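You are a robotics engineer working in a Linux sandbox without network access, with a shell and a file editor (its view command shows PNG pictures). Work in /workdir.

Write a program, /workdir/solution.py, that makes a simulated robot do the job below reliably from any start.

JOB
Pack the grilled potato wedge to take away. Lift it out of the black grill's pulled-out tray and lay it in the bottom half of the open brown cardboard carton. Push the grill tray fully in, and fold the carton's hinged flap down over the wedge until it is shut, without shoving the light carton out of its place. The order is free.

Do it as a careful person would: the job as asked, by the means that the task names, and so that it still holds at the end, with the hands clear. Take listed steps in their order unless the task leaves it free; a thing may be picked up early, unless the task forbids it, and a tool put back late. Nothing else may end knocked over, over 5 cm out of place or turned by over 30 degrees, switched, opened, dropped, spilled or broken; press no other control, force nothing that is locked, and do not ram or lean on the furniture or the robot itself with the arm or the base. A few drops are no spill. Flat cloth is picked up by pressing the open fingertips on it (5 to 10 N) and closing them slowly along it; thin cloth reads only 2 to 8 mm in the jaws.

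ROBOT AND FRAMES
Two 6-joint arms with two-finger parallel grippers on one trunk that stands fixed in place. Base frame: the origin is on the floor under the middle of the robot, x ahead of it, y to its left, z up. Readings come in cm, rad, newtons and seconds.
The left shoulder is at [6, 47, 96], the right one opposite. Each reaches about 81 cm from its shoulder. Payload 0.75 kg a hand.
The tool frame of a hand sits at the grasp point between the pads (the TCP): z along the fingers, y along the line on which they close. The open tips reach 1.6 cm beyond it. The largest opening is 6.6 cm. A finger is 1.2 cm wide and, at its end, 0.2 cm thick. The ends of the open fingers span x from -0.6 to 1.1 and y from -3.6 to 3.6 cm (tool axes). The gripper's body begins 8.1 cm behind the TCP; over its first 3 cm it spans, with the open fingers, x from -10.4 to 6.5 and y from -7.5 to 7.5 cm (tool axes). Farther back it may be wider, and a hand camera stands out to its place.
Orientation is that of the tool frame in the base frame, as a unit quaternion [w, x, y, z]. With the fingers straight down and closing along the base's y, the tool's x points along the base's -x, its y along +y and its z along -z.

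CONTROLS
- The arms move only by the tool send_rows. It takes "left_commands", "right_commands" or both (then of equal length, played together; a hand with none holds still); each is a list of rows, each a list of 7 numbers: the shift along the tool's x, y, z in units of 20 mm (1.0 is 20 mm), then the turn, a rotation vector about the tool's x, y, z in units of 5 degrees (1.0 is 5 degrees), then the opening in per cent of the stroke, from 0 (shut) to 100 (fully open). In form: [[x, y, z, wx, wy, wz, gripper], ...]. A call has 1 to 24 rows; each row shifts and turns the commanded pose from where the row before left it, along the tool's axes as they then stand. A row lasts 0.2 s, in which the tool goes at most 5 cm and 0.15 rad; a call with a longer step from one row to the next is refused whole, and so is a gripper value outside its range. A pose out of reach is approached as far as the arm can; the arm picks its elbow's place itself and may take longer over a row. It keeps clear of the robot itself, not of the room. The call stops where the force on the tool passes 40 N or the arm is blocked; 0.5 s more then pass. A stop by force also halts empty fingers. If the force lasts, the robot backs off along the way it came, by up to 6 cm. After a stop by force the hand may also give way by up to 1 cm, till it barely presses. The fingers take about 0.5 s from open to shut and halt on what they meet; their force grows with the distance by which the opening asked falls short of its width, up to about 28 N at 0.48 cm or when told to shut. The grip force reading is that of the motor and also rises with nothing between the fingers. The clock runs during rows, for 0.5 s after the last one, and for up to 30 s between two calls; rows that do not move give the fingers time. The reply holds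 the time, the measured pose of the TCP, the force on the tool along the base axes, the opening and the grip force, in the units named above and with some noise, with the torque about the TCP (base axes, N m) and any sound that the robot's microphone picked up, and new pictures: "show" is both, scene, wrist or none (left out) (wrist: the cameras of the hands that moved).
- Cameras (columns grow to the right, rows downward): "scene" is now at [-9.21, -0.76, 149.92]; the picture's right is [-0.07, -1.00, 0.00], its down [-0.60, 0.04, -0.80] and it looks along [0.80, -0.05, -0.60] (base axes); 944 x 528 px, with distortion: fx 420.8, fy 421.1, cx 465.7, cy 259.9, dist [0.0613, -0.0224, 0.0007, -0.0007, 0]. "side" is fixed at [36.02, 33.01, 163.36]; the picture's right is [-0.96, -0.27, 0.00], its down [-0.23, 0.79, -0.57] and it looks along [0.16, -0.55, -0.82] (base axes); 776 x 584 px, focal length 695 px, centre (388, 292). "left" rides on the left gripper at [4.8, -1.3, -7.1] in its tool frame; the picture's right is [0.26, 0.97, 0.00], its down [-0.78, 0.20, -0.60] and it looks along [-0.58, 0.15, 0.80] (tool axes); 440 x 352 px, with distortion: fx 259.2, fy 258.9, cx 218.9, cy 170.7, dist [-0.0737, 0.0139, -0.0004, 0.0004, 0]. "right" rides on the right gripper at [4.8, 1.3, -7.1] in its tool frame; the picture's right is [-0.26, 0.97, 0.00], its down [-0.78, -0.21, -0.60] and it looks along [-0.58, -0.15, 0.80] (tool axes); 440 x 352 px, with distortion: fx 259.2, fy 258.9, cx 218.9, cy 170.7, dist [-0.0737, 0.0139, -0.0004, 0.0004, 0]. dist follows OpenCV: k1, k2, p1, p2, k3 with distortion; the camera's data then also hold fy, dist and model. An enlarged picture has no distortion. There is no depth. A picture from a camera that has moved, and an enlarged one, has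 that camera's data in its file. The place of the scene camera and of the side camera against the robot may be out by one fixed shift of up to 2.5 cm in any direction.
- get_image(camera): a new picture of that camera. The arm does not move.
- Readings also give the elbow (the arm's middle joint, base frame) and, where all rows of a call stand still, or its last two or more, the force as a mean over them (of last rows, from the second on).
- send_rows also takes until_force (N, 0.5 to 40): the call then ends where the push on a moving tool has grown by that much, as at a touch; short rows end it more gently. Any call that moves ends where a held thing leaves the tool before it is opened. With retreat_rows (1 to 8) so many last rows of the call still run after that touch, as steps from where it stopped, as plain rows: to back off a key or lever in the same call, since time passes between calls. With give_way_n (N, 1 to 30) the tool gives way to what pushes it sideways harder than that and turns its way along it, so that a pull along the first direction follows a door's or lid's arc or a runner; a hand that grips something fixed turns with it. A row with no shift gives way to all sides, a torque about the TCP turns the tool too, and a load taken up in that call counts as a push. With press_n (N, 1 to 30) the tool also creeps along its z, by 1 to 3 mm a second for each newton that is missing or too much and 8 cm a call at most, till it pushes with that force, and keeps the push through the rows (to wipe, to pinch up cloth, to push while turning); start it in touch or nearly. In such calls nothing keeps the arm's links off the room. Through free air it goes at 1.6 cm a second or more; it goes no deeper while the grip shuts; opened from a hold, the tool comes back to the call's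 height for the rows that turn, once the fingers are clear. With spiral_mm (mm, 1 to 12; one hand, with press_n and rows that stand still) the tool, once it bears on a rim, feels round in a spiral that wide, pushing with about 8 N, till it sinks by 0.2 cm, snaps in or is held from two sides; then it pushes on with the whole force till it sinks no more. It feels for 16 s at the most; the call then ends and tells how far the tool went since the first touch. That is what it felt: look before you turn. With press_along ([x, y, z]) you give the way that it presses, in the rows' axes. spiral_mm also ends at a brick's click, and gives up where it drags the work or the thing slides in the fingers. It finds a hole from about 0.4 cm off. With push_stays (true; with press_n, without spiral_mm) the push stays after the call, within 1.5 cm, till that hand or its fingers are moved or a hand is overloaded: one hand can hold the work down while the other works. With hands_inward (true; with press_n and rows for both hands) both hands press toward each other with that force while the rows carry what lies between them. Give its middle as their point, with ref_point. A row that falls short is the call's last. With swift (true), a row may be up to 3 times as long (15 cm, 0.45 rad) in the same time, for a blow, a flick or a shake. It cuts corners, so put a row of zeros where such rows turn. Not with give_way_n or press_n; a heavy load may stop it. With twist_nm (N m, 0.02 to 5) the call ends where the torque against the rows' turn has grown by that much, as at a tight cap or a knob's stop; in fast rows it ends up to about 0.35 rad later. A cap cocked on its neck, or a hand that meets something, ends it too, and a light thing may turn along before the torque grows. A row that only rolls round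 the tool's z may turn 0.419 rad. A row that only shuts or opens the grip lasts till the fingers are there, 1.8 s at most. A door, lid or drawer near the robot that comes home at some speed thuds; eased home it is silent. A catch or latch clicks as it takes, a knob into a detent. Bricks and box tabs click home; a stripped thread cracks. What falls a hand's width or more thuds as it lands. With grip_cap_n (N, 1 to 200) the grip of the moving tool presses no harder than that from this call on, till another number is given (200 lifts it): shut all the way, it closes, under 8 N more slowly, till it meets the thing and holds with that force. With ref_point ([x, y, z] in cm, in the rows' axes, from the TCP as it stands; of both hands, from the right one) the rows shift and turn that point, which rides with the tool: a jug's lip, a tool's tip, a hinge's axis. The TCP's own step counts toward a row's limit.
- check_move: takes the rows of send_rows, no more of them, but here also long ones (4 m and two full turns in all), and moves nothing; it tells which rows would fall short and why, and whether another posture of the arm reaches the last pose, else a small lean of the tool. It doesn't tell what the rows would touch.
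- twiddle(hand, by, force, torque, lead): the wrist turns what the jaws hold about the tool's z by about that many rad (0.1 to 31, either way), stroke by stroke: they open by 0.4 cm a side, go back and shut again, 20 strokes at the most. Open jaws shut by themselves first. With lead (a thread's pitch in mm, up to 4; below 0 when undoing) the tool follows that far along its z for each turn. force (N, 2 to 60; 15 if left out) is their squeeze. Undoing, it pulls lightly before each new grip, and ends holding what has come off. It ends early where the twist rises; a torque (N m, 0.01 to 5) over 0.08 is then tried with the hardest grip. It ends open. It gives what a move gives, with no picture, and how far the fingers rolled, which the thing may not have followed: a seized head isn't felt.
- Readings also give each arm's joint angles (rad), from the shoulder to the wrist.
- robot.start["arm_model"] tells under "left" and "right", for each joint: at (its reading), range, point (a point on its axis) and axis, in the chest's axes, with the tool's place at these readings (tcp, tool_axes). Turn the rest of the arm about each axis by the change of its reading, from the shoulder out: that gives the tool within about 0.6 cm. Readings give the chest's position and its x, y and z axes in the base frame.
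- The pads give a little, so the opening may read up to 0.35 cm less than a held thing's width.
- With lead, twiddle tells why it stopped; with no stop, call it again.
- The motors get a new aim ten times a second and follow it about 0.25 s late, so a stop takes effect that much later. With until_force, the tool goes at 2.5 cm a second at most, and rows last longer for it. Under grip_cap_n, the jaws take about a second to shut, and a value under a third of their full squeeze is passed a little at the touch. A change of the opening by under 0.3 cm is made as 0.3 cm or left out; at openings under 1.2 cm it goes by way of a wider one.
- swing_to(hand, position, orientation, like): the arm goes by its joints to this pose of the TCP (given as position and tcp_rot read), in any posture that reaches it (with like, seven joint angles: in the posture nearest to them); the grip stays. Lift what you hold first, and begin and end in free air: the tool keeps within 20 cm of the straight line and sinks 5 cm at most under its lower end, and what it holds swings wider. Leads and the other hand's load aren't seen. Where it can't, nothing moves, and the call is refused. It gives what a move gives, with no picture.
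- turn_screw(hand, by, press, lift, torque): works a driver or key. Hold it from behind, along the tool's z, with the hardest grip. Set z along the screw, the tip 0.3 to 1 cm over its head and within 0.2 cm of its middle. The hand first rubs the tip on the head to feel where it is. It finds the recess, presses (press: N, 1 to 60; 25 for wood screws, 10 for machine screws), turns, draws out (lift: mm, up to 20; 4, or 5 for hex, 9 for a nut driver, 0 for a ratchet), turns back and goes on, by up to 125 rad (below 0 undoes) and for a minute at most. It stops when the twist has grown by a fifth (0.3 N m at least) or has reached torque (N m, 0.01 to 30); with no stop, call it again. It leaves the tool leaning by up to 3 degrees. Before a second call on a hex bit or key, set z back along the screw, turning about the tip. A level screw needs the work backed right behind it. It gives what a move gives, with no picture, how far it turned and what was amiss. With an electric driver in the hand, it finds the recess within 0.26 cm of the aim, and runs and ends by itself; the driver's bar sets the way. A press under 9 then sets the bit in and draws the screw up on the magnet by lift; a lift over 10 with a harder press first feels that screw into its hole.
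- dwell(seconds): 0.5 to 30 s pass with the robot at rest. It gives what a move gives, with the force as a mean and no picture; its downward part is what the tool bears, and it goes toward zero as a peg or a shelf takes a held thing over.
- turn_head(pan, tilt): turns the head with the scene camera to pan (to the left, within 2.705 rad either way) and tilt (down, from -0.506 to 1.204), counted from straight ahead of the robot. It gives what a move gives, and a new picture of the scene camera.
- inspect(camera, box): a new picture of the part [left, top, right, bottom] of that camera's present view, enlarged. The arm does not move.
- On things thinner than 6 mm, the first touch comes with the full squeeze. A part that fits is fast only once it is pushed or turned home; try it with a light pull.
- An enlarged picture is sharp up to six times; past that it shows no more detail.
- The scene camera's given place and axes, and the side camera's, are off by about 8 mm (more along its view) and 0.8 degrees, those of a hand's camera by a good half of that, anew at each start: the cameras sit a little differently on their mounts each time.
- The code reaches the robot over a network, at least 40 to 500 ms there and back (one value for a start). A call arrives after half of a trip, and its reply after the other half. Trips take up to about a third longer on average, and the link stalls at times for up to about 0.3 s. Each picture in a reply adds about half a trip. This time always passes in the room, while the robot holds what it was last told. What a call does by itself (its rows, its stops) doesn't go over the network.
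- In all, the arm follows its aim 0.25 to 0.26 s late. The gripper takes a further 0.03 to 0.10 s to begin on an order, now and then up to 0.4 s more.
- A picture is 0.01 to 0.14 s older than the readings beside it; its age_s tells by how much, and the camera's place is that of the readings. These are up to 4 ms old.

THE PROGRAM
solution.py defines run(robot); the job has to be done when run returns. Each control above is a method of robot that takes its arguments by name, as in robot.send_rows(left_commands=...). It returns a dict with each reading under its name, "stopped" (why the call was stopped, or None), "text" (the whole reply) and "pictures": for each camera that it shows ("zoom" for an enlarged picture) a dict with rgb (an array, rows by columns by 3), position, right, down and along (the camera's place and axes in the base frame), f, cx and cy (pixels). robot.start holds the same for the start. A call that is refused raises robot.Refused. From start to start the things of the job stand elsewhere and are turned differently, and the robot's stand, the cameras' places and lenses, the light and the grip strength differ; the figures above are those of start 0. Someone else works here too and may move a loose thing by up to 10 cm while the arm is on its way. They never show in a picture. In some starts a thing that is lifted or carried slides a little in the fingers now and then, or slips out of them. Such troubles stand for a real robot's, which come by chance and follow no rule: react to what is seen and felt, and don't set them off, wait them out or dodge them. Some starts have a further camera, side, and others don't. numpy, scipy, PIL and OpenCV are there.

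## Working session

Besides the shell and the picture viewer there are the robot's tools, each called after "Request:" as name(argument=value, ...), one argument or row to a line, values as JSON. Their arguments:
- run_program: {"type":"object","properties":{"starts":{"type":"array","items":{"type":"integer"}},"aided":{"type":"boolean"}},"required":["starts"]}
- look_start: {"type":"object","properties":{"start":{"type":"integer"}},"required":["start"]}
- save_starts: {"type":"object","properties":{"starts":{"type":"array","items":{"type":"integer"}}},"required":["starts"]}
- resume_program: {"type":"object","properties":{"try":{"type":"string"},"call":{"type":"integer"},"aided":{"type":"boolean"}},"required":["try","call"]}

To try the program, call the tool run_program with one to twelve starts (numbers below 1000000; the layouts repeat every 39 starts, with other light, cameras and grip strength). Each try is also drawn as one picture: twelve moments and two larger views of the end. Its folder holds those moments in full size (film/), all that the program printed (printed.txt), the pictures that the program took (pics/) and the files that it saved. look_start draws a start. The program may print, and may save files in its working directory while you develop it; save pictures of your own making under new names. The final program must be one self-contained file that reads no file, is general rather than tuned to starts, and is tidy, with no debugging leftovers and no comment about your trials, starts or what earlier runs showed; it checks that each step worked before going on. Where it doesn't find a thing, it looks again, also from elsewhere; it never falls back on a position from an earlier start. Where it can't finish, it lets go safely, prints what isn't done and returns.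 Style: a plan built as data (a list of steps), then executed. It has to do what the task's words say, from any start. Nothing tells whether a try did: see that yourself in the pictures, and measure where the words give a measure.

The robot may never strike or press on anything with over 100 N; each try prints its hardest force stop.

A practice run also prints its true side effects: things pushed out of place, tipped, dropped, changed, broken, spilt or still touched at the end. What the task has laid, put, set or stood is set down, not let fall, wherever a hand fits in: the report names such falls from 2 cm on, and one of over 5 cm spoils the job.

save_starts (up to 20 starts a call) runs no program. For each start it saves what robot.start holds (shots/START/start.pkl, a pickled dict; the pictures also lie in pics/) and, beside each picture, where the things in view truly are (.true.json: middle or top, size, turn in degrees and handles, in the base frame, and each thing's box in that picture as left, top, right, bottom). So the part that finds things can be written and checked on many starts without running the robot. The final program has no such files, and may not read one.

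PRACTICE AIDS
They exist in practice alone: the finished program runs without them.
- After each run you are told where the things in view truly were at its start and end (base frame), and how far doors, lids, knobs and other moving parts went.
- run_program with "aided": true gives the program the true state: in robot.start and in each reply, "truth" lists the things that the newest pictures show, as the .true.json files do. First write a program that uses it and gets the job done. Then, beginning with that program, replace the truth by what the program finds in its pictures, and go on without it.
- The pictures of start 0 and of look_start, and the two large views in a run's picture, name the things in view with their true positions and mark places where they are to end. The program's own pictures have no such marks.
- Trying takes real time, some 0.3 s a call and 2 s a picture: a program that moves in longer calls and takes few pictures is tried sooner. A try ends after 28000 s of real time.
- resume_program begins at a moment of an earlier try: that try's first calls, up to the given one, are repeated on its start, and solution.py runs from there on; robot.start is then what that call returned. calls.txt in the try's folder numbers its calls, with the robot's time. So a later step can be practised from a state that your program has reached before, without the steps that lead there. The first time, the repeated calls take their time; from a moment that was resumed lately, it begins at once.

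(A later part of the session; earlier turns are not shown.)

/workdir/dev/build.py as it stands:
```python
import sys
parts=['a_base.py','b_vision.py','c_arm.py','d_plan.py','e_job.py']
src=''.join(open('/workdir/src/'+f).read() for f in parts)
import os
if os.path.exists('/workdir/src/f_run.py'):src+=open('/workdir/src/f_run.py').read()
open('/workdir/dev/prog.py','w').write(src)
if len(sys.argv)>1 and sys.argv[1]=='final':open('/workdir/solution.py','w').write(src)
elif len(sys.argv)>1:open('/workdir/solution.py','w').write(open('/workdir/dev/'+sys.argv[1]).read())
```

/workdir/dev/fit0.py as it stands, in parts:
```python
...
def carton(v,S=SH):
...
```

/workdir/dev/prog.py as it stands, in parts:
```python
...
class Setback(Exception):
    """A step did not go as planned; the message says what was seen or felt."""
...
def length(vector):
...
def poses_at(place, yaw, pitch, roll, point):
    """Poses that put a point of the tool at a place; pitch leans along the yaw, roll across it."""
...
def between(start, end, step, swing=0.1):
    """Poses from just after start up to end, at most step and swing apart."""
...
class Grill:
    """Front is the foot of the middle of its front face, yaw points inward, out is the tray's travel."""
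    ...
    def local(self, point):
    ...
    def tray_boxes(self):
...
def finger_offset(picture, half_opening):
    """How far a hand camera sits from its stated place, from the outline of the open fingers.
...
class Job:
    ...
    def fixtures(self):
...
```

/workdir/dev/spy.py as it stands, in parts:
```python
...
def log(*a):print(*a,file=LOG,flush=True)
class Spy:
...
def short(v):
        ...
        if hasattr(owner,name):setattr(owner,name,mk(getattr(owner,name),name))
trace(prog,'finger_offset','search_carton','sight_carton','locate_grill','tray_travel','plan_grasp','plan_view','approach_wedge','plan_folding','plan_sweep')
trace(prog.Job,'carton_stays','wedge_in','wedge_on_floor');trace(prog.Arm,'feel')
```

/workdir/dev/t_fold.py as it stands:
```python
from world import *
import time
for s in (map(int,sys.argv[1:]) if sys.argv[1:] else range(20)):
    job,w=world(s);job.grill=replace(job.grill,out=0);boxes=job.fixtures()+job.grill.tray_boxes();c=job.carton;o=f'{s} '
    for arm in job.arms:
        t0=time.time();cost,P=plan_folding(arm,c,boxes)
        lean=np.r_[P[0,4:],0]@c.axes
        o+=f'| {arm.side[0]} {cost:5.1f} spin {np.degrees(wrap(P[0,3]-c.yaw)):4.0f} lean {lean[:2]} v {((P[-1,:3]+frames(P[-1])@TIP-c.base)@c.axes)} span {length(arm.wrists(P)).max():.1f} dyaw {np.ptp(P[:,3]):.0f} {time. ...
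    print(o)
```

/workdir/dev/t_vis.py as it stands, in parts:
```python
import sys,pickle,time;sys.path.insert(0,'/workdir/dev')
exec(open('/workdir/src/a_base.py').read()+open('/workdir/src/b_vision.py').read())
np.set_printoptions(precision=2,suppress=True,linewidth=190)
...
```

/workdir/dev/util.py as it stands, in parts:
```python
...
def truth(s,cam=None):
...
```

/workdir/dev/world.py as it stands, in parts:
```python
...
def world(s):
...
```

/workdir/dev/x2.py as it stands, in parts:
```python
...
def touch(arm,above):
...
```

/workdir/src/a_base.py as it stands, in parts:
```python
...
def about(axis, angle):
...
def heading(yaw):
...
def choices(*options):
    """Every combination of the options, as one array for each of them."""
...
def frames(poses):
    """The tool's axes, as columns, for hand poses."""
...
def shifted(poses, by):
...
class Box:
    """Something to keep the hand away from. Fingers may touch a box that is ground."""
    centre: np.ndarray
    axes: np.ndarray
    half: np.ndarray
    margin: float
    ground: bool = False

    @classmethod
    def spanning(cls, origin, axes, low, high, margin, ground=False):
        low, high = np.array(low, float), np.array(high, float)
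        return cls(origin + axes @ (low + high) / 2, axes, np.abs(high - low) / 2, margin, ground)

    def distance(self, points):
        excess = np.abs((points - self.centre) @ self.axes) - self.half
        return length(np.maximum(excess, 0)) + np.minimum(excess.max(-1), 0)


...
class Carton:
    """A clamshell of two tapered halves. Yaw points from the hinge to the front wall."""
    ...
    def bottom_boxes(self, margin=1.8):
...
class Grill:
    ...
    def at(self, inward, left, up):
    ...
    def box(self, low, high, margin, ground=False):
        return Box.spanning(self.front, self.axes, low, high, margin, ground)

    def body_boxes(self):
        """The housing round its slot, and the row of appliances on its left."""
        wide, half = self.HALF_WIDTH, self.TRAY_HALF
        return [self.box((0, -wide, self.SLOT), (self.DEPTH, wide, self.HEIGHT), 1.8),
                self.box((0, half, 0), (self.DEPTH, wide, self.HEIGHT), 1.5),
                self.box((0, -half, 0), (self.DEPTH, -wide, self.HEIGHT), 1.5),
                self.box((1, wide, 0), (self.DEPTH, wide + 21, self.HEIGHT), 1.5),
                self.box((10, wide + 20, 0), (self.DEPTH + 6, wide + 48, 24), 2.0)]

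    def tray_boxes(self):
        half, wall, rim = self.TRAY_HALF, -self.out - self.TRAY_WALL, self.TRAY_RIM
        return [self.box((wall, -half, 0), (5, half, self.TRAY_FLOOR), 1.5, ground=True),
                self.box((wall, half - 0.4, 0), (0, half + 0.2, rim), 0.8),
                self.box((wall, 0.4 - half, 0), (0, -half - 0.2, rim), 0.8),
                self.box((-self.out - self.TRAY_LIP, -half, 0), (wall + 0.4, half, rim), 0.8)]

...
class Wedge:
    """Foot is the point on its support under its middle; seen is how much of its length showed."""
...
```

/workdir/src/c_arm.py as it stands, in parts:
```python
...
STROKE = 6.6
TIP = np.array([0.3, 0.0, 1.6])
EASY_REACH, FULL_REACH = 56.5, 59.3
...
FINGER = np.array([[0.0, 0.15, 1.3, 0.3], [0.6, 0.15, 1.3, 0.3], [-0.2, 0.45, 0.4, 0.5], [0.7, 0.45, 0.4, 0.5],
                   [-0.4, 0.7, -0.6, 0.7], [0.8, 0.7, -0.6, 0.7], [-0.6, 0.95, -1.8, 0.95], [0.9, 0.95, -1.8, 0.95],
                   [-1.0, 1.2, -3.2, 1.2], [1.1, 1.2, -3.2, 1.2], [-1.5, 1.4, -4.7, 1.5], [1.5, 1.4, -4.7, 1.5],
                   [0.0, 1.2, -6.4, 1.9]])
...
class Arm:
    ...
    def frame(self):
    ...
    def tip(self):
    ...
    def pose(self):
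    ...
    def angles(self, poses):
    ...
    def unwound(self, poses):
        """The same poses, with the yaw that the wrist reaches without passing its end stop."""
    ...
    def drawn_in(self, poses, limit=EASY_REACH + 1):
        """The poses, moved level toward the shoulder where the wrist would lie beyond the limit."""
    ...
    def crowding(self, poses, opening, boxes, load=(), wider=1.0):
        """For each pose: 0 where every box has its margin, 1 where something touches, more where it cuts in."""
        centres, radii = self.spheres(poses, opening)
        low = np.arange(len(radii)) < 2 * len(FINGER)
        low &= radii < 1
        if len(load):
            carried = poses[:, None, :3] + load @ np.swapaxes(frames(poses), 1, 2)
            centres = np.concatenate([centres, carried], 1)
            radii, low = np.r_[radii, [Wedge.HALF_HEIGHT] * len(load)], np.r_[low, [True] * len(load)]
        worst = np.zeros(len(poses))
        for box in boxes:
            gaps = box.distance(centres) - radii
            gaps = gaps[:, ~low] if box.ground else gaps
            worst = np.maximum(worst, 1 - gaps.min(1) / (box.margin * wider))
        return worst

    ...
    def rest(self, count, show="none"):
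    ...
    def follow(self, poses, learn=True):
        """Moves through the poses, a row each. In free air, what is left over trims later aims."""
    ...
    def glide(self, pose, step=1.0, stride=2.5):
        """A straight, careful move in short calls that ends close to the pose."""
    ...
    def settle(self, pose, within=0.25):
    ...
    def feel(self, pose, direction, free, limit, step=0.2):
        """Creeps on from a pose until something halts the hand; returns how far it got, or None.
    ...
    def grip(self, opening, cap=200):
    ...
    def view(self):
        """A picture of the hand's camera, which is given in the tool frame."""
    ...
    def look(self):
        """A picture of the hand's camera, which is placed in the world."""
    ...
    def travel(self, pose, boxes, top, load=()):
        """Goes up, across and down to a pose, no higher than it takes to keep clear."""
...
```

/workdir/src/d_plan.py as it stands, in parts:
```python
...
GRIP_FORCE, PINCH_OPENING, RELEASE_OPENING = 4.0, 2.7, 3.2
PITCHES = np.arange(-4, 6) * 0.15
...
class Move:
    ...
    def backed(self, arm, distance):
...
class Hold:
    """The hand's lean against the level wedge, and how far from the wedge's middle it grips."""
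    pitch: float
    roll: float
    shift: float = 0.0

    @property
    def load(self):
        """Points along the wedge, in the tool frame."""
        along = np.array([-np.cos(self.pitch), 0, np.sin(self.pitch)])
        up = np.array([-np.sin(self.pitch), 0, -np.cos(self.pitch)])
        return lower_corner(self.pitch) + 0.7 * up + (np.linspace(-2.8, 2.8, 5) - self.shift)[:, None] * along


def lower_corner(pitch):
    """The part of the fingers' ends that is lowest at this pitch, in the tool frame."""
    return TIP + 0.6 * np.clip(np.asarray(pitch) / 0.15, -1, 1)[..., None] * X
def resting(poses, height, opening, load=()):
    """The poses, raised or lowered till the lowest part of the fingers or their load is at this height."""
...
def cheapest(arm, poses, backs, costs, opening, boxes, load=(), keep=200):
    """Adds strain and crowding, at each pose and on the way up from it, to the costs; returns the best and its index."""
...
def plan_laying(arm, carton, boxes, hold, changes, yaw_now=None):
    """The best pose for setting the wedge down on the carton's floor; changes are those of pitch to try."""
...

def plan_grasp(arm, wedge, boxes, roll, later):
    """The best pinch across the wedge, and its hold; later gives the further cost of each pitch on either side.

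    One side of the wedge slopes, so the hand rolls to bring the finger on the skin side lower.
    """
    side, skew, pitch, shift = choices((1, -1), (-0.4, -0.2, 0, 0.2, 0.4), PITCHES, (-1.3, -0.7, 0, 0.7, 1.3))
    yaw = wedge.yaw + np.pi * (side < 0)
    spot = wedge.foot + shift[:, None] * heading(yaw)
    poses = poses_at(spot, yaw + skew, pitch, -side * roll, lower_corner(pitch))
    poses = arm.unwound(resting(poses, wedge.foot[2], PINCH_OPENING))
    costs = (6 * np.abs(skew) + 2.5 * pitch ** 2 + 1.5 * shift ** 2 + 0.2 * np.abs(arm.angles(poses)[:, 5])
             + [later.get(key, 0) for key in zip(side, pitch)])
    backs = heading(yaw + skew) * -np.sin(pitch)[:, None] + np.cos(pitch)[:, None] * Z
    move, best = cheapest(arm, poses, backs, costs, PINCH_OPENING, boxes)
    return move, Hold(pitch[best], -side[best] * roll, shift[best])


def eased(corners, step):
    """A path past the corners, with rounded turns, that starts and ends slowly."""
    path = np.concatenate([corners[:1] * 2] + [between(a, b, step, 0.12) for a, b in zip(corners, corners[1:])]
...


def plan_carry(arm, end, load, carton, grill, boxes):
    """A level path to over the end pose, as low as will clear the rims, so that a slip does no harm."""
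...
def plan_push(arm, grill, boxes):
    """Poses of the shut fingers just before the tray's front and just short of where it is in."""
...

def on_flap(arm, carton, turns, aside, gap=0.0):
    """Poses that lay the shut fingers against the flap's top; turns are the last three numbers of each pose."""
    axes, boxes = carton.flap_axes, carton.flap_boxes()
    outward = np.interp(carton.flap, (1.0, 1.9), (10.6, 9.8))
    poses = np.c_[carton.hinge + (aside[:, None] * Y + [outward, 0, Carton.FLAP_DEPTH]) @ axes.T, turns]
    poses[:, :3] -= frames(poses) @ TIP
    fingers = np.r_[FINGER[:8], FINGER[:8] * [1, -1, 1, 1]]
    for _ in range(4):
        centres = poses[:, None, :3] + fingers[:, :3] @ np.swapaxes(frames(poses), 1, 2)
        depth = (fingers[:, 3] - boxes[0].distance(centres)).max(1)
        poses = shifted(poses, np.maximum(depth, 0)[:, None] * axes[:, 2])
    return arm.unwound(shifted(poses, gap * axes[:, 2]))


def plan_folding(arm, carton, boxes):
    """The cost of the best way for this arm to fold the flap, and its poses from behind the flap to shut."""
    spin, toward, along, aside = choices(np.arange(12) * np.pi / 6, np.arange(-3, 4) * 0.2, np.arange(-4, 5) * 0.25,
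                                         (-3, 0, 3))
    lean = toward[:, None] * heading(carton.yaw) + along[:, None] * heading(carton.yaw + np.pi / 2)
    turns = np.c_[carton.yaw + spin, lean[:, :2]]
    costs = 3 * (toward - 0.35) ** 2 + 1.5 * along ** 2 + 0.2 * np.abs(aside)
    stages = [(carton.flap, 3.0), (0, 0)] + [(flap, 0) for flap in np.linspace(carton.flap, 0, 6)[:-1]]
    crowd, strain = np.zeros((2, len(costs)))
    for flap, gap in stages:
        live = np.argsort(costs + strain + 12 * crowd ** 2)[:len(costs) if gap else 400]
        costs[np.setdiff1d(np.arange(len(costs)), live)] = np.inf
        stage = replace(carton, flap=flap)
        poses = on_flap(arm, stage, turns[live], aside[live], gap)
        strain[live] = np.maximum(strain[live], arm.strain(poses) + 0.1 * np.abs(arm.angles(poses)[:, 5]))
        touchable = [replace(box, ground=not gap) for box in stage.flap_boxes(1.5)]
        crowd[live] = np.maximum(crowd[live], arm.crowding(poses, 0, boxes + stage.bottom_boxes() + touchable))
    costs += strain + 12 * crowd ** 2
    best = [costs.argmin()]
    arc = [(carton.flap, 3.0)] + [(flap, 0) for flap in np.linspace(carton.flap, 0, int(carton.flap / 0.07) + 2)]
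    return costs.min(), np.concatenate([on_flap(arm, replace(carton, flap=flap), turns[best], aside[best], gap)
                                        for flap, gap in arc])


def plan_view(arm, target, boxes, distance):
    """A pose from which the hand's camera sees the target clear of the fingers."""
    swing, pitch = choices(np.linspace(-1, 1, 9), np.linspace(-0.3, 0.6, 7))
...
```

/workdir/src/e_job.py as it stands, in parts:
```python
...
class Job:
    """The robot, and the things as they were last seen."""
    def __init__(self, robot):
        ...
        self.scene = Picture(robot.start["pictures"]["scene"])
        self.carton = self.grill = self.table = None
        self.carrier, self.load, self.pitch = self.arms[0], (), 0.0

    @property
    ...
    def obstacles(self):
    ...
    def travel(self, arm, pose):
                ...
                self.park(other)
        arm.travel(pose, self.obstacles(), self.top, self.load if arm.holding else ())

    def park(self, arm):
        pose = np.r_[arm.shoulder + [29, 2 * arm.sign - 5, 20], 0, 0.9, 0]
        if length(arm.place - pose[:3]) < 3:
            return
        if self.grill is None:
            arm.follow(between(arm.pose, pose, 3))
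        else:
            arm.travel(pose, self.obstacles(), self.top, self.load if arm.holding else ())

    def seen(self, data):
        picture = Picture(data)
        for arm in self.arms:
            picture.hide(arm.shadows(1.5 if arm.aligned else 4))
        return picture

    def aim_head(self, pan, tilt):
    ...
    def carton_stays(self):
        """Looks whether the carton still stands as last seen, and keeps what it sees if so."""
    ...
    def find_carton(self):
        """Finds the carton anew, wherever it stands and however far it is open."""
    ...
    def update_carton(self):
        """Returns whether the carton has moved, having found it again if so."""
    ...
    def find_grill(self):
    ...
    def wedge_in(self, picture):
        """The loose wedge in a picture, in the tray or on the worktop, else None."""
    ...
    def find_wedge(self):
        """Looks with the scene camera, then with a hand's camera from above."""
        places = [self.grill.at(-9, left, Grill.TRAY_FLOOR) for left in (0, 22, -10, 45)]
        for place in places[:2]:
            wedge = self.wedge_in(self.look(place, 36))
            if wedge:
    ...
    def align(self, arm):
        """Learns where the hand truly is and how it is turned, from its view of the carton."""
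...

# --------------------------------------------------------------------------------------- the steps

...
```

```bash
cd /workdir; python3 - <<'E'
s=open('/workdir/src/d_plan.py').read()
a=s.index('def on_flap');b=s.index('def plan_view')
s=s[:a]+'''def on_flap(arm, carton, turns, aside, gap=0.0):
    """Poses that lay the shut fingers against the flap's top; turns are the last three numbers of each pose."""
    axes, top = carton.flap_axes, carton.flap_boxes()[0]
    outward = np.interp(carton.flap, (1.0, 1.9), (10.6, 10.0))
    poses = np.c_[carton.hinge + (aside[:, None] * Y + [outward, 0, Carton.FLAP_DEPTH]) @ axes.T, turns]
    tools = np.swapaxes(frames(poses), 1, 2)
    poses[:, :3] -= TIP @ tools
    fingers = np.r_[FINGER, FINGER * [1, -1, 1, 1]]
    for _ in range(4):
        depth = (fingers[:, 3] - top.distance(poses[:, None, :3] + fingers[:, :3] @ tools)).max(1)
        poses = shifted(poses, np.maximum(depth, 0)[:, None] * axes[:, 2])
    return arm.unwound(shifted(poses, gap * axes[:, 2]))


def plan_folding(arm, carton, boxes, final):
    """The cost of this arm's best stroke that folds the flap to the final angle, and its poses from behind the flap."""
    spin, toward, along, aside = choices(np.arange(12) * np.pi / 6, np.arange(-3, 4) * 0.2, np.arange(-5, 6) * 0.25,
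                                         (-3.3, 0, 3.3))
    lean = toward[:, None] * heading(carton.yaw) + along[:, None] * heading(carton.yaw + np.pi / 2)
    turns = np.c_[carton.yaw + spin, lean[:, :2]]
    glancing = np.maximum(carton.flap - 1.4 - toward - 0.4 * np.abs(along), 0)
    costs = 20 * glancing ** 2 + toward ** 2 + 1.5 * along ** 2 + 0.2 * np.abs(aside)
    stages = [(carton.flap, 2.5)] + [(flap, 0) for flap in np.linspace(final, carton.flap, 6)]
    crowd, strain = np.zeros((2, len(costs)))
    for flap, gap in stages:
        live = np.argsort(costs + strain + 12 * crowd ** 2)[:len(costs) if gap else 400]
        costs[np.setdiff1d(np.arange(len(costs)), live)] = np.inf
        stage = replace(carton, flap=flap)
        poses = on_flap(arm, stage, turns[live], aside[live], gap)
        strain[live] = np.maximum(strain[live], arm.strain(poses) + 0.1 * np.abs(arm.angles(poses)[:, 5]))
        flap_boxes = [replace(box, touch=2.0) for box in stage.flap_boxes()]
        crowd[live] = np.maximum(crowd[live], arm.crowding(poses, 0, boxes + stage.bottom_boxes() + flap_boxes))
    costs += strain + 12 * crowd ** 2
    best = [costs.argmin()]
    arc = stages[:1] + [(flap, 0) for flap in np.linspace(carton.flap, final, int((carton.flap - final) / 0.07) + 2)]
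    return costs.min(), np.concatenate([on_flap(arm, replace(carton, flap=flap), turns[best], aside[best], gap)
                                        for flap, gap in arc])


'''+s[b:]
open('/workdir/src/d_plan.py','w').write(s)

s=open('/workdir/src/a_base.py').read()
s=s.replace('''    """Something to keep the hand away from. Fingers may touch a box that is ground."""''','''    """Something to keep the hand away from. The fingers may touch it where their radius is under touch."""''')
s=s.replace("    ground: bool = False\n","    touch: float = 0.0\n").replace("margin, ground=False):","margin, touch=0.0):").replace("/ 2, margin, ground)","/ 2, margin, touch)").replace("low, high, margin, ground)","low, high, margin, touch)").replace("1.5, ground=True)","1.5, touch=1.0)")
s=s.replace('''                self.box((10, wide + 20, 0), (self.DEPTH + 6, wide + 48, 24), 2.0)]''','''                *[Box(self.at(20.5, 50.4, 11), about(Z, sixth * np.pi / 3), np.array([9.3, 5.4, 11]), 2.0)
                  for sixth in range(3)]]''').replace("and the row of appliances on its left.","and the waffle iron and the round pail in a row with it.")
open('/workdir/src/a_base.py','w').write(s)
s=open('/workdir/src/c_arm.py').read()
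old=s[s.index("        low = np.arange(len(radii))"):s.index("            worst = np.maximum(worst, 1")]
s=s.replace(old,'''        bulk = np.where(np.arange(len(radii)) < 2 * len(FINGER), radii, np.inf)
        if len(load):
            carried = poses[:, None, :3] + load @ np.swapaxes(frames(poses), 1, 2)
            centres = np.concatenate([centres, carried], 1)
            radii, bulk = (np.r_[values, [Wedge.HALF_HEIGHT] * len(load)] for values in (radii, bulk))
        worst = np.zeros(len(poses))
        for box in boxes:
            gaps = (box.distance(centres) - radii)[:, bulk > box.touch]
''')
open('/workdir/src/c_arm.py','w').write(s)
s=open('/workdir/src/e_job.py').read().replace("ground=True","touch=1.0");open('/workdir/src/e_job.py','w').write(s)
s=open('/workdir/dev/t_fold.py').read().replace("for arm in job.arms:","for arm,fl,fin in [(a,c.flap,0) for a in job.arms]+([(a,x,y) for x,y in((c.flap,1.1),(1.1,0)) for a in job.arms] if s in(0,12,15,13,14) else []):").replace("plan_folding(arm,c,boxes)","plan_folding(arm,replace(c,flap=fl),boxes,fin)")
s=s.replace("v {((P[-1,:3]+frames(P[-1])@TIP-c.base)@c.axes)}","v {((P[-1,:3]+frames(P[-1])@TIP-c.base)@c.axes)[1]:.0f}").replace("dyaw {np.ptp(P[:,3]):.0f} {time.time()-t0:.1f}s ","")
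open('/workdir/dev/t_fold.py','w').write(s)
E
python3 dev/build.py; cd dev; python3 t_fold.py 0 1 3 5 9 12 13 14 15 17
```

```text
0 | r   inf spin    0 lean [-0.6  -1.25] v -3 span 70.0 | l  16.5 spin   30 lean [-0.4  0.5] v -3 span 56.6 | r   inf spin    0 lean [-0.6  -1.25] v -3 span 70.0 | l  11.0 spin -180 lean [-0.2   1.25] v -3 span 52.5 | r   3.4 spin -180 lean [-0.6 -1. ] v 3 span 58.3 | l   0.6 spin  120 lean [-0.4  0.5] v -0 span 55.6 
1 | r   0.3 spin   60 lean [0.4  0.25] v 0 span 54.0 | l   0.3 spin  -60 lean [ 0.4  -0.25] v 0 span 56.3 
3 | r   8.6 spin  120 lean [-0.4   1.25] v -3 span 58.8 | l   0.3 spin    0 lean [0.4  0.25] v 0 span 44.5 
5 | r   1.0 spin  120 lean [0.2  0.75] v -0 span 55.9 | l   0.4 spin    0 lean [0.4  0.25] v -0 span 57.2 
9 | r   0.5 spin   30 lean [ 0.6  -0.25] v -0 span 55.2 | l   0.6 spin -150 lean [ 0.4 -0.5] v -0 span 56.7 
12 | r   2.7 spin -180 lean [ 0.4  -0.75] v 3 span 56.3 | l   8.8 spin   90 lean [0.  0.5] v 0 span 57.8 | r   2.7 spin -180 lean [ 0.4  -0.75] v 3 span 56.3 | l   8.8 spin   90 lean [0.  0.5] v 0 span 57.8 | r   0.2 spin -120 lean [-0.2  -0.25] v 0 span 56.9 | l   0.1 spin  120 lean [-0.2  0. ] v 0 span 56.2 
13 | r  15.2 spin    0 lean [-0.4  -0.75] v 3 span 56.8 | l   0.7 spin    0 lean [0.4 0.5] v 0 span 53.2 | r  14.9 spin  120 lean [-0.4  -0.75] v 3 span 57.3 | l   0.4 spin    0 lean [0.4  0.25] v 0 span 56.8 | r   0.0 spin -180 lean [0. 0.] v 0 span 56.6 | l   0.4 spin   60 lean [0.2 0.5] v 0 span 55.2 
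14 | r   1.3 spin -180 lean [ 0.6 -0.5] v 0 span 57.0 | l  29.5 spin -180 lean [-0.6   0.75] v -3 span 58.7 | r   1.3 spin -180 lean [ 0.6 -0.5] v 0 span 57.0 | l  29.1 spin   90 lean [-0.6   0.75] v -3 span 58.6 | r   0.1 spin  -90 lean [-0.   -0.25] v 0 span 55.0 | l   0.6 spin -180 lean [-0.4  0.5] v 0 span 56.9 
15 | r   inf spin    0 lean [-0.6  -1.25] v -3 span 62.9 | l   5.7 spin    0 lean [0.   1.25] v -3 span 53.4 | r  24.5 spin  -30 lean [-0.6  -0.75] v 3 span 58.9 | l   4.1 spin   30 lean [0. 1.] v -3 span 55.0 | r   1.9 spin -180 lean [-0.4  -0.75] v 0 span 57.7 | l   0.3 spin  120 lean [-0.4   0.25] v 0 span 56.1 
17 | r  28.2 spin -150 lean [-0.6   0.75] v -3 span 57.7 | l   0.7 spin   30 lean [0.4 0.5] v -0 span 57.2 
```

```bash
cd /workdir/dev; cat > t_f2.py <<'E'
from world import *
for s in(0,15):
    job,w=world(s);job.grill=replace(job.grill,out=0);boxes=job.fixtures()+job.grill.tray_boxes();c=job.carton;arm=job.arms[1]
    cost,P=plan_folding(arm,c,boxes,1.1);print(cost)
    for p,fl in zip(P[::3],np.r_[c.flap,np.linspace(c.flap,1.1,len(P)-1)][::3]):
        print(p,np.array([arm.crowding(p[None],0,[b])[0] for b in boxes+[replace(b,touch=2.) for b in replace(c,flap=fl).flap_boxes()]]).round(1),arm.strain(p[None]))
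T=truth(0)
for k in T:
    if any(x in k for x in('pail','waffle','olive')):print(T[k])
E
python3 t_f2.py
```

```text
10.975567574800435
[64.68 14.05 90.63  0.31  0.58 -1.13] [0.  0.  0.  0.  0.  0.  0.4 0.2 0.7 0.  0.  0.  0.  0.  0.  0.  0.  0.  0. ] [0.35]
[61.3  12.95 92.75  0.31  0.58 -1.13] [0.  0.  0.  0.  0.  0.  0.3 0.  0.3 0.  0.  0.  0.  0.  0.  0.  0.  0.  0. ] [0.5]
[59.17 12.26 94.29  0.31  0.58 -1.13] [0. 0. 0. 0. 0. 0. 0. 0. 0. 0. 0. 0. 0. 0. 0. 0. 0. 0. 0.] [0.58]
[56.75 11.47 95.26  0.31  0.58 -1.13] [0. 0. 0. 0. 0. 0. 0. 0. 0. 0. 0. 0. 0. 0. 0. 0. 0. 0. 0.] [0.73]
[54.31 10.68 95.68  0.31  0.58 -1.13] [0. 0. 0. 0. 0. 0. 0. 0. 0. 0. 0. 0. 0. 0. 0. 0. 0. 0. 0.] [0.94]
4.145586756899339
[60.05 11.84 91.15 -2.46  0.16 -0.99] [0.  0.  0.  0.  0.  0.  0.3 0.  0.  0.  0.  0.  0.  0.  0.  0.  0.  0.  0. ] [0.05]
[56.47 11.28 93.26 -2.46  0.16 -0.99] [0. 0. 0. 0. 0. 0. 0. 0. 0. 0. 0. 0. 0. 0. 0. 0. 0. 0. 0.] [0.19]
[54.35 10.94 94.75 -2.46  0.16 -0.99] [0. 0. 0. 0. 0. 0. 0. 0. 0. 0. 0. 0. 0. 0. 0. 0. 0. 0. 0.] [0.22]
[51.89 10.55 95.71 -2.46  0.16 -0.99] [0. 0. 0. 0. 0. 0. 0. 0. 0. 0. 0. 0. 0. 0. 0. 0. 0. 0. 0.] [0.3]
[49.24 10.13 96.06 -2.46  0.16 -0.99] [0. 0. 0. 0. 0. 0. 0. 0. 0. 0. 0. 0. 0. 0. 0. 0. 0. 0. 0.] [0.5]
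```

```bash
cd /workdir; python3 - <<'E'
s=open('/workdir/src/d_plan.py').read()
a=s.index('def plan_grasp');b=s.index('def eased')
s=s[:a]+'''def best_pinch(arm, wedge, boxes, costs, side, skew, pitch, roll, shift, aside):
    """The cheapest of many ways to stand the open fingers round the wedge, and its hold."""
    yaw = wedge.yaw + np.pi * (side < 0)
    spot = wedge.foot + shift[:, None] * heading(yaw) + aside[:, None] * heading(yaw + np.pi / 2)
    poses = poses_at(spot, yaw + skew, pitch, -side * roll, lower_corner(pitch))
    poses = arm.unwound(resting(poses, wedge.foot[2], PINCH_OPENING))
    backs = heading(yaw + skew) * -np.sin(pitch)[:, None] + np.cos(pitch)[:, None] * Z
    move, best = cheapest(arm, poses, backs, costs + 0.2 * np.abs(arm.angles(poses)[:, 5]), PINCH_OPENING, boxes)
    return move, Hold(pitch[best], -side[best] * roll[best], shift[best])


def plan_grasp(arm, wedge, boxes, roll, later):
    """A pinch that will carry the wedge; later gives the further cost of each side and pitch.

    One side of the wedge slopes, so the hand rolls to bring the finger on the skin side lower.
    """
    ways = choices((1, -1), (-0.4, -0.2, 0, 0.2, 0.4), PITCHES, [roll], (-1.3, -0.7, 0, 0.7, 1.3), [0])
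    side, skew, pitch, _, shift, _ = ways
    costs = 6 * np.abs(skew) + 2.5 * pitch ** 2 + 1.5 * shift ** 2 + [later.get(key, 0) for key in zip(side, pitch)]
    return best_pinch(arm, wedge, boxes, costs, *ways)


def plan_catch(arm, wedge, boxes):
    """A pinch that is good enough to slide the wedge along on what it lies on."""
    ways = choices((1, -1), np.arange(-2, 3) * 0.4, np.arange(-3, 5) * 0.22, (-0.35, -0.15, 0, 0.18, 0.35),
                   np.arange(-3, 4) * 0.75, (-0.45, 0, 0.45))
    _, skew, pitch, roll, shift, aside = ways
    costs = 3 * skew ** 2 + pitch ** 2 + 3 * np.abs(roll - 0.18) + 0.4 * shift ** 2 + 2 * np.abs(aside)
    return best_pinch(arm, wedge, boxes, costs, *ways)


def plan_slide(arm, wedge, hold, grill, boxes):
    """The level shift of the hand that takes a caught wedge to where the fingers have most room."""
    distance, angle = choices((3, 5, 7, 9), np.arange(16) * np.pi / 8)
    shifts = distance[:, None] * heading(angle)
    on_the_way = np.max([arm.crowding(shifted(arm.pose, share * shifts), arm.width, boxes, hold.load)
                         for share in (0.25, 0.5, 0.75, 1)], axis=0)
    count, there = np.ones(len(shifts)), []
    for side in (1, -1):
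        poses = poses_at(wedge.foot + shifts, (wedge.yaw + np.pi * (side < 0)) * count, 0.1 * count,
                         -side * 0.2 * count, TIP)
        there.append(arm.crowding(arm.drawn_in(arm.unwound(poses)), PINCH_OPENING + 2, boxes, wider=2))
    costs = (12 * on_the_way ** 2 + 3 * np.min(there, axis=0) + 0.1 * distance
             + np.minimum(arm.strain(shifted(arm.pose, shifts)), 20)
             + np.maximum(-Grill.TABLE_EDGE - grill.local(wedge.foot + shifts)[:, 0], 0))
    return shifts[costs.argmin()]


'''+s[b:]
s=s.replace('''    stages = [(carton.flap, 2.5)] + [(flap, 0) for flap in np.linspace(final, carton.flap, 6)]
    crowd, strain = np.zeros((2, len(costs)))
    for flap, gap in stages:
        live = np.argsort(costs + strain + 12 * crowd ** 2)[:len(costs) if gap else 400]
''','''    stages = ([(carton.flap, 2.5, 0)] + [(flap, 0, 0) for flap in np.linspace(final, carton.flap, 6)]
              + [(carton.flap, 2.5, 4), (carton.flap, 2.5, 8)])
    crowd, strain = np.zeros((2, len(costs)))
    for count, (flap, gap, lift) in enumerate(stages):
        live = np.argsort(costs + strain + 12 * crowd ** 2)[:400 if count else None]
''').replace('''        poses = on_flap(arm, stage, turns[live], aside[live], gap)
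''','''        poses = on_flap(arm, stage, turns[live], aside[live], gap)
        poses = arm.drawn_in(shifted(poses, lift * Z), FULL_REACH - 1) if lift else poses
''').replace("replace(box, touch=2.0) for","replace(box, margin=1.5, touch=0 if lift else 2) for")
s=s.replace('''    arc = stages[:1] + [(flap, 0) for flap in np.linspace(carton.flap, final, int((carton.flap - final) / 0.07) + 2)]
    return costs.min(), np.concatenate([on_flap(arm, replace(carton, flap=flap), turns[best], aside[best], gap)
                                        for flap, gap in arc])
''','''    flaps = np.linspace(carton.flap, final, int(abs(carton.flap - final) / 0.06) + 2)
    arc = [(carton.flap, gap) for gap in (2.5, 1.8, 1.2, 0.6)] + [(flap, 0) for flap in flaps]
    return costs.min(), np.concatenate([on_flap(arm, replace(carton, flap=flap), turns[best], aside[best], gap)
                                        for flap, gap in arc])
''')
open('/workdir/src/d_plan.py','w').write(s)

s=open('/workdir/src/e_job.py').read()
s=s[:s.index("# --------------------------------------------------------------------------------------- the steps")].rstrip()+"\n"
s=s.replace('''        self.carton = self.grill = self.table = None
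        self.carrier, self.load, self.pitch = self.arms[0], (), 0.0
''','''        self.carton = self.grill = self.table = self.wedge = None
        self.carrier, self.hold = self.arms[0], Hold(0.0, 0.0)
        self.pinches = self.slides = 0
        self.set_down = self.tray_home = self.flap_home = False
''').replace("self.load if arm.holding","self.hold.load if arm.holding")
s=s.replace('''    def park(self, arm):
        pose = np.r_[arm.shoulder + [29, 2 * arm.sign - 5, 20], 0, 0.9, 0]
        if length(arm.place - pose[:3]) < 3:
            return
        if self.grill is None:
            arm.follow(between(arm.pose, pose, 3))
        else:
            arm.travel(pose, self.obstacles(), self.top, self.hold.load if arm.holding else ())
''','''    def park(self, arm):
        if arm.parked:
            return
        if self.grill is None:
            arm.follow(between(arm.pose, arm.rest_pose, 3))
        else:
            arm.travel(arm.rest_pose, self.obstacles(), self.top, self.hold.load if arm.holding else ())

    def back_off(self, arm, distance=8):
        """Takes a hand up and away from what it was working at, by the way with most room."""
        ways = [Z + share * away for share in (0, 0.5, 1.5) for away in (-arm.frame[:, 2], -self.grill.axes[:, 0])]
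        ends = [arm.drawn_in(shifted(arm.pose, way * distance / length(way)), FULL_REACH - 1) for way in ways]
        paths = [between(arm.pose, end, 1.5) for end in ends]
        arm.follow(min(paths, key=lambda path: (arm.crowding(path, arm.width, self.obstacles()) ** 2).sum()))
''')
s=s.replace('''        """Looks with the scene camera, then with a hand's camera from above."""
        places = [self.grill.at(-9, left, Grill.TRAY_FLOOR) for left in (0, 22, -10, 45)]
        for place in places[:2]:
''','''        """Looks from where the cameras are, then with a hand's camera from above."""
        wedge = None if self.carrier.parked else self.wedge_in(self.carrier.look())
        if wedge:
            return wedge
        places = [self.grill.at(-9, left, Grill.TRAY_FLOOR) for left in (0, 22, -10, 45)]
        for place in places[:2]:
''')
open('/workdir/src/e_job.py','w').write(s)
s=open('/workdir/src/c_arm.py').read()
s=s.replace('''    @property
    def holding(self):''','''    @property
    def rest_pose(self):
        return np.r_[self.shoulder + [29, 2 * self.sign - 5, 20], 0, 0.9, 0]

    @property
    def parked(self):
        return length(self.place - self.rest_pose[:3]) < 3

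    @property
    def holding(self):''')
open('/workdir/src/c_arm.py','w').write(s)
E
cat > src/f_run.py <<'E'


# --------------------------------------------------------------------------------------- the steps

PINCH_ROLLS = (0.21, 0.26, 0.18, 0.23, 0.3, 0.14)


def clear_view(job):
    """Opens and parks both hands, and lets each camera find its place from the fingers."""
    for arm in job.arms:
        arm.grip(STROKE)
        job.park(arm)
        offset, quality = finger_offset(arm.view(), arm.width / 2)
        if quality > 0.5:
            arm.mount = arm.mount + offset


def hands_clear(job):
    return all(arm.parked for arm in job.arms)


def survey(job):
    job.find_carton()
    job.find_grill()
    job.align(job.arms[0])


def surveyed(job):
    return job.arms[0].aligned


def approach(job, arm, pinch):
    """Comes down over the wedge, looking on the way; returns the pinch as the last look corrects it."""
    for distance in (11, 5.5, 2.8):
        if distance > 10:
            arm.grip(STROKE)
            job.travel(arm, pinch.backed(arm, distance))
        else:
            arm.glide(pinch.backed(arm, distance))
        seen = job.wedge_in(arm.look())
        if seen is None:
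            raise Setback("the wedge is no longer where it was seen")
        along = heading(seen.yaw)
        slack = max(Wedge.LENGTH - seen.seen - 0.3, 0) / 2
        error = seen.foot - job.wedge.foot
        error -= along * np.clip(error @ along, -slack, slack)
        swing = wrap(seen.yaw - job.wedge.yaw)
        if length(error) > 2 or abs(swing if distance > 10 else wrap(2 * swing) / 2) > 0.3:
            job.wedge = seen
            raise Setback("the wedge lies otherwise than it first seemed")
        job.wedge = replace(job.wedge, foot=job.wedge.foot + error)
        pinch = replace(pinch, pose=shifted(pinch.pose, error))
        if arm.opening != PINCH_OPENING:
            arm.grip(PINCH_OPENING)
    return pinch


def take_hold(job, arm, pinch, hold):
    """Stands the fingertips round the wedge on what it lies on, and closes them gently."""
    job.align(arm)
    job.carrier, job.hold = arm, hold
    above = shifted(approach(job, arm, pinch).pose, Z)
    arm.glide(above)
    depth = arm.feel(above, -Z, 0.2, 2.6)
    if depth is None or depth < 0.1:
        raise Setback("the fingertips did not come to rest beside the wedge")
    arm.grip(0, GRIP_FORCE)
    if not arm.holding:
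        raise Setback("the fingers closed without the wedge")


def best_arm(job, plan):
    """The right arm with its plan, unless that is poor and the left arm's is clearly better."""
    right, left = job.arms
    first = plan(right)
    second = plan(left) if first[0].cost > 6 else first
    return (left, *second) if second[0].cost < first[0].cost - 3 else (right, *first)


def make_room(job):
    """Slides a wedge that lies too near a wall or the grill to where it can be gripped well."""
    job.update_carton()
    job.wedge = job.find_wedge()
    if not has_room(job):
        job.slides += 1
        arm, catch, hold = best_arm(job, lambda arm: plan_catch(arm, job.wedge, job.obstacles()))
        if catch.crowding > 1.3:
            raise Setback("there is no room for the fingers round the wedge")
        take_hold(job, arm, catch, hold)
        end = shifted(arm.pose, plan_slide(arm, job.wedge, hold, job.grill, job.obstacles()) + 0.1 * Z)
        arm.follow(between(arm.pose, end, 0.6), learn=False)
        arm.grip(PINCH_OPENING)
        job.back_off(arm)
        job.wedge = job.find_wedge()


def has_room(job):
    """Whether a good pinch is within reach; after each slide, less will do."""
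    grasp = best_arm(job, lambda arm: plan_grasp(arm, job.wedge, job.obstacles(), PINCH_ROLLS[0], {}))[1]
    return grasp.crowding < 1 and grasp.cost < 2.5 + 3 * job.slides


def pick_up_wedge(job):
    boxes, roll = job.obstacles(), PINCH_ROLLS[job.pinches % len(PINCH_ROLLS)]

    def plan(arm):
        later = {(side, pitch): min(plan_laying(arm, job.carton, boxes, Hold(pitch, -side * roll), (-0.2, 0, 0.2)).cost, 30)
                 for side in (1, -1) for pitch in PITCHES}
        return plan_grasp(arm, job.wedge, boxes, roll, later)

    arm, grasp, hold = best_arm(job, plan)
    if grasp.crowding > 1:
        raise Setback("there is no room for the fingers round the wedge")
    take_hold(job, arm, grasp, hold)
    job.pinches += 1
    rise = np.array([0.1, 0.2, 0.35, 0.55, 0.8, 1.1, 1.4, 1.7, 1.95, 2.1])[:, None] * grasp.back / grasp.back[2]
    arm.follow(shifted(arm.pose, rise))


def wedge_held(job):
    job.carrier.rest(1)
    return job.carrier.holding


def lay_wedge(job):
    arm = job.carrier
    job.update_carton()
    laying = plan_laying(arm, job.carton, job.obstacles(), job.hold, np.arange(-4, 5) * 0.1, arm.pose[3])
    if laying.crowding > 1:
        raise Setback("there is no room for the hand in the carton")
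    path = plan_carry(arm, laying.pose, job.hold.load, job.carton, job.grill, job.fixtures() + job.grill.tray_boxes())
    arm.follow(eased([arm.pose, path[0]], 1.5))
    arm.follow(path[1:])
    if not job.carton_stays():
        raise Setback("the carton is no longer where it was seen")
    above = shifted(laying.pose, 1.2 * Z)
    arm.follow(eased([arm.pose, above], 1.5))
    arm.settle(above, 0.5)
    arm.feel(above, -Z, 0.3, 2.4)
    arm.grip(RELEASE_OPENING)
    arm.glide(shifted(arm.pose, 2 * Z))
    arm.glide(laying.backed(arm, 9))


def wedge_in_carton(job):
    job.carrier.look()
    job.park(job.carrier)
    job.look(job.carton.middle, 20)
    return True


def push_tray(job):
    arm, grill = job.arms[0], job.grill
    start, end = plan_push(arm, grill, job.fixtures() + job.carton.boxes())
    arm.grip(0, 10)
    job.travel(arm, shifted(start, 6 * Z))
    arm.glide(start)
    arm.follow(between(start, end, 0.8), learn=False)
    depth = arm.feel(end, grill.axes[:, 0], 1.0, 6)
    job.tray_home = depth is not None and depth > 1
    job.grill = replace(grill, out=0.0)
    arm.glide(shifted(end, 2 * Z))
    job.park(arm)


def tray_in(job):
    job.find_grill()
    return job.tray_home and job.grill.out < 1.5


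def fold_flap(job):
    """Folds the flap in one stroke, or in two where one will not do, and presses it home."""
    job.update_carton()
    boxes = job.fixtures() + job.grill.tray_boxes()
    finals = (0.0, 1.1) if job.carton.flap > 1.4 else (0.0,)
    options = [(plan_folding(arm, job.carton, boxes, final)[0] + 2 * final + (not arm.aligned), arm.sign, final, arm)
               for arm in job.arms for final in finals]
    cost, _, final, arm = min(options)
    if cost > 25:
        raise Setback("neither hand can get behind the flap")
    job.align(arm)
    _, stroke = plan_folding(arm, job.carton, boxes, final)
    arm.grip(0, 10)
    job.travel(arm, stroke[0])
    if not job.carton_stays():
        raise Setback("the carton is no longer where it was seen")
    swing = stroke[1:] if final else stroke[1:-2]
    for part in np.array_split(swing, len(swing) // 12 + 1):
        arm.follow(part)
    job.carton = replace(job.carton, flap=final)
    if final:
        job.back_off(arm, 4)
        return fold_flap(job)
    depth = arm.feel(stroke[-1], -Z, -1.0, 3)
    job.flap_home = depth is not None and depth > -1.0
    arm.glide(shifted(arm.pose, 3 * Z))
    job.park(arm)


def flap_shut(job):
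    job.update_carton()
    return job.flap_home and job.carton.flap < 0.12


def withdraw(job):
    for arm in job.arms:
        job.park(arm)


# ---------------------------------------------------------------------------------------- the plan

@dataclass(frozen=True)
class Step:
    """Act does the step and check tells whether it worked."""
    name: str
    act: Callable
    check: Callable
    tries: int
    back_to: Callable = None


PLAN = [
    Step("clear the view", clear_view, hands_clear, 3),
    Step("find the carton and the grill", survey, surveyed, 3),
    Step("find the wedge and make room round it", make_room, has_room, 14),
    Step("lift the wedge out", pick_up_wedge, wedge_held, 12, back_to=make_room),
    Step("lay the wedge in the carton", lay_wedge, wedge_in_carton, 7, back_to=make_room),
    Step("push the tray in", push_tray, tray_in, 3),
    Step("fold the flap shut", fold_flap, flap_shut, 4),
    Step("take the hands clear", withdraw, hands_clear, 2),
]


def recover(job):
    """Frees any empty hand that is still down among the things."""
    for arm in job.arms:
        if job.grill is not None and not arm.holding and arm.tip[2] < job.table + 9:
            job.back_off(arm)


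def run(robot):
    job, index, failures = Job(robot), 0, [0] * len(PLAN)
    while index < len(PLAN):
        step = PLAN[index]
        try:
            step.act(job)
            if not step.check(job):
                raise Setback("its check failed")
            index += 1
        except (Setback, robot.Refused) as trouble:
            print(f"{step.name}: {trouble}")
            failures[index] += 1
            recover(job)
            if failures[index] >= step.tries:
                print("Not done: " + "; ".join(step.name for step in PLAN[index:]))
                return
            if step.back_to and not job.carrier.holding:
                index = [step.act for step in PLAN].index(step.back_to)
    print("Done: the wedge is in the carton, the tray is in and the flap is shut.")
E
cat > dev/x1.py <<'E'
import sys;sys.path.insert(0,'/workdir/dev')
from spy import *
def run(robot):
    def wrap(f):
        def g(job):
            log('==',f.__name__);r=f(job)
            log('   ',f.__name__,r,'carton',short(job.carton),'grill',short(job.grill));return r
        return g
    W={}
    for k,s in enumerate(prog.PLAN):
        W[s.act]=wrap(s.act)
        prog.PLAN[k]=dataclasses.replace(s,act=W[s.act],check=wrap(s.check),back_to=W.get(s.back_to))
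    prog.print=lambda *a:(log('PRINT',*a),print(*[str(x)[:110].replace('the ','') for x in a]))
    try:prog.run(Spy(robot))
    except Exception:log(traceback.format_exc());print('failed',traceback.format_exc()[-400:])
E
sed -i "s/'plan_view','approach_wedge','plan_folding','plan_sweep')/'plan_view','approach','plan_catch','plan_slide','plan_push')/" dev/spy.py
cat >> dev/spy.py <<'E'
_pf=prog.plan_folding
def pf(arm,c,b,f):
    r=_pf(arm,c,b,f);log('> plan_folding',arm.side,f,round(r[0],2),r[1][0],r[1][-1]);return r
prog.plan_folding=pf
_pc=prog.plan_carry
def pc(arm,end,*a):
    r=_pc(arm,end,*a);log('> plan_carry',len(r),r[0],r[len(r)//2],r[-1],'end',end,'offset',arm.offset);return r
prog.plan_carry=pc
E
python3 dev/build.py x1.py; cd dev; cat > t_slide.py <<'E'
from world import *
import time
for s in (map(int,sys.argv[1:]) if sys.argv[1:] else range(20)):
    job,w=world(s);job.wedge=w;arm=job.arms[0];boxes=job.obstacles();t0=time.time()
    if has_room(job):continue
    a,c,h=best_arm(job,lambda arm:plan_catch(arm,w,boxes));t1=time.time()
    arm.read_place=c.pose[:3].copy();arm.read_frame=frames(c.pose);arm.width=1.4
    d=plan_slide(arm,w,h,job.grill,boxes)
    g,h2=plan_grasp(arm,replace(w,foot=w.foot+d),boxes,.21,{})
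    print(s,a.side,f'c{c.crowding:.2f} {c.cost:.1f}',h,f'skew{wrap(2*(c.pose[3]-w.yaw))/2:.1f}',d@job.grill.axes,f'after {g.cost:.1f} t {t1-t0:.1f}')
E
python3 t_slide.py; python3 t_fold.py 0 12 15
```

```text
0 right c0.00 1.5 Hold(pitch=np.float64(0.66), roll=np.float64(0.18), shift=np.float64(-0.75)) skew0.4 [-4.99  0.35  0.  ] after 0.2 t 1.0
2 right c0.04 0.9 Hold(pitch=np.float64(-0.22), roll=np.float64(0.0), shift=np.float64(0.0)) skew0.0 [-4.99  0.35  0.  ] after 0.3 t 1.4
9 right c0.21 2.2 Hold(pitch=np.float64(-0.66), roll=np.float64(-0.18), shift=np.float64(1.5)) skew0.0 [-6.26  3.12  0.  ] after 0.1 t 1.0
14 right c0.18 2.0 Hold(pitch=np.float64(0.66), roll=np.float64(-0.18), shift=np.float64(-1.5)) skew0.0 [-6.79 -5.9   0.  ] after 0.1 t 0.9
0 | r   inf spin    0 lean [-0.6  -1.25] v -3 span 70.0 | l  15.5 spin    0 lean [-0.4  0.5] v -3 span 56.5 | r   inf spin    0 lean [-0.6  -1.25] v -3 span 70.0 | l  11.0 spin -180 lean [-0.2   1.25] v -3 span 52.5 | r   3.4 spin -180 lean [-0.6 -1. ] v 3 span 58.3 | l   1.0 spin   90 lean [-0.6  0.5] v -0 span 53.6 
12 | r   3.3 spin -180 lean [ 0.2  -0.75] v 3 span 53.9 | l   8.7 spin   90 lean [0.  0.5] v 0 span 57.8 | r   3.3 spin -180 lean [ 0.2  -0.75] v 3 span 53.9 | l   8.7 spin   90 lean [0.  0.5] v 0 span 57.8 | r   0.5 spin -120 lean [-0.2 -0.5] v 0 span 52.2 | l   0.2 spin  120 lean [-0.2   0.25] v 0 span 52.4 
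15 | r   inf spin    0 lean [-0.6  -1.25] v -3 span 62.9 | l   6.0 spin  -30 lean [0.   1.25] v -3 span 53.4 | r  30.9 spin -120 lean [-0.6 -1. ] v 3 span 58.5 | l   4.1 spin   30 lean [0. 1.] v -3 span 55.0 | r   1.9 spin -180 lean [-0.4  -0.75] v 0 span 57.7 | l   0.7 spin  150 lean [-0.2  0.5] v 0 span 54.2 
```

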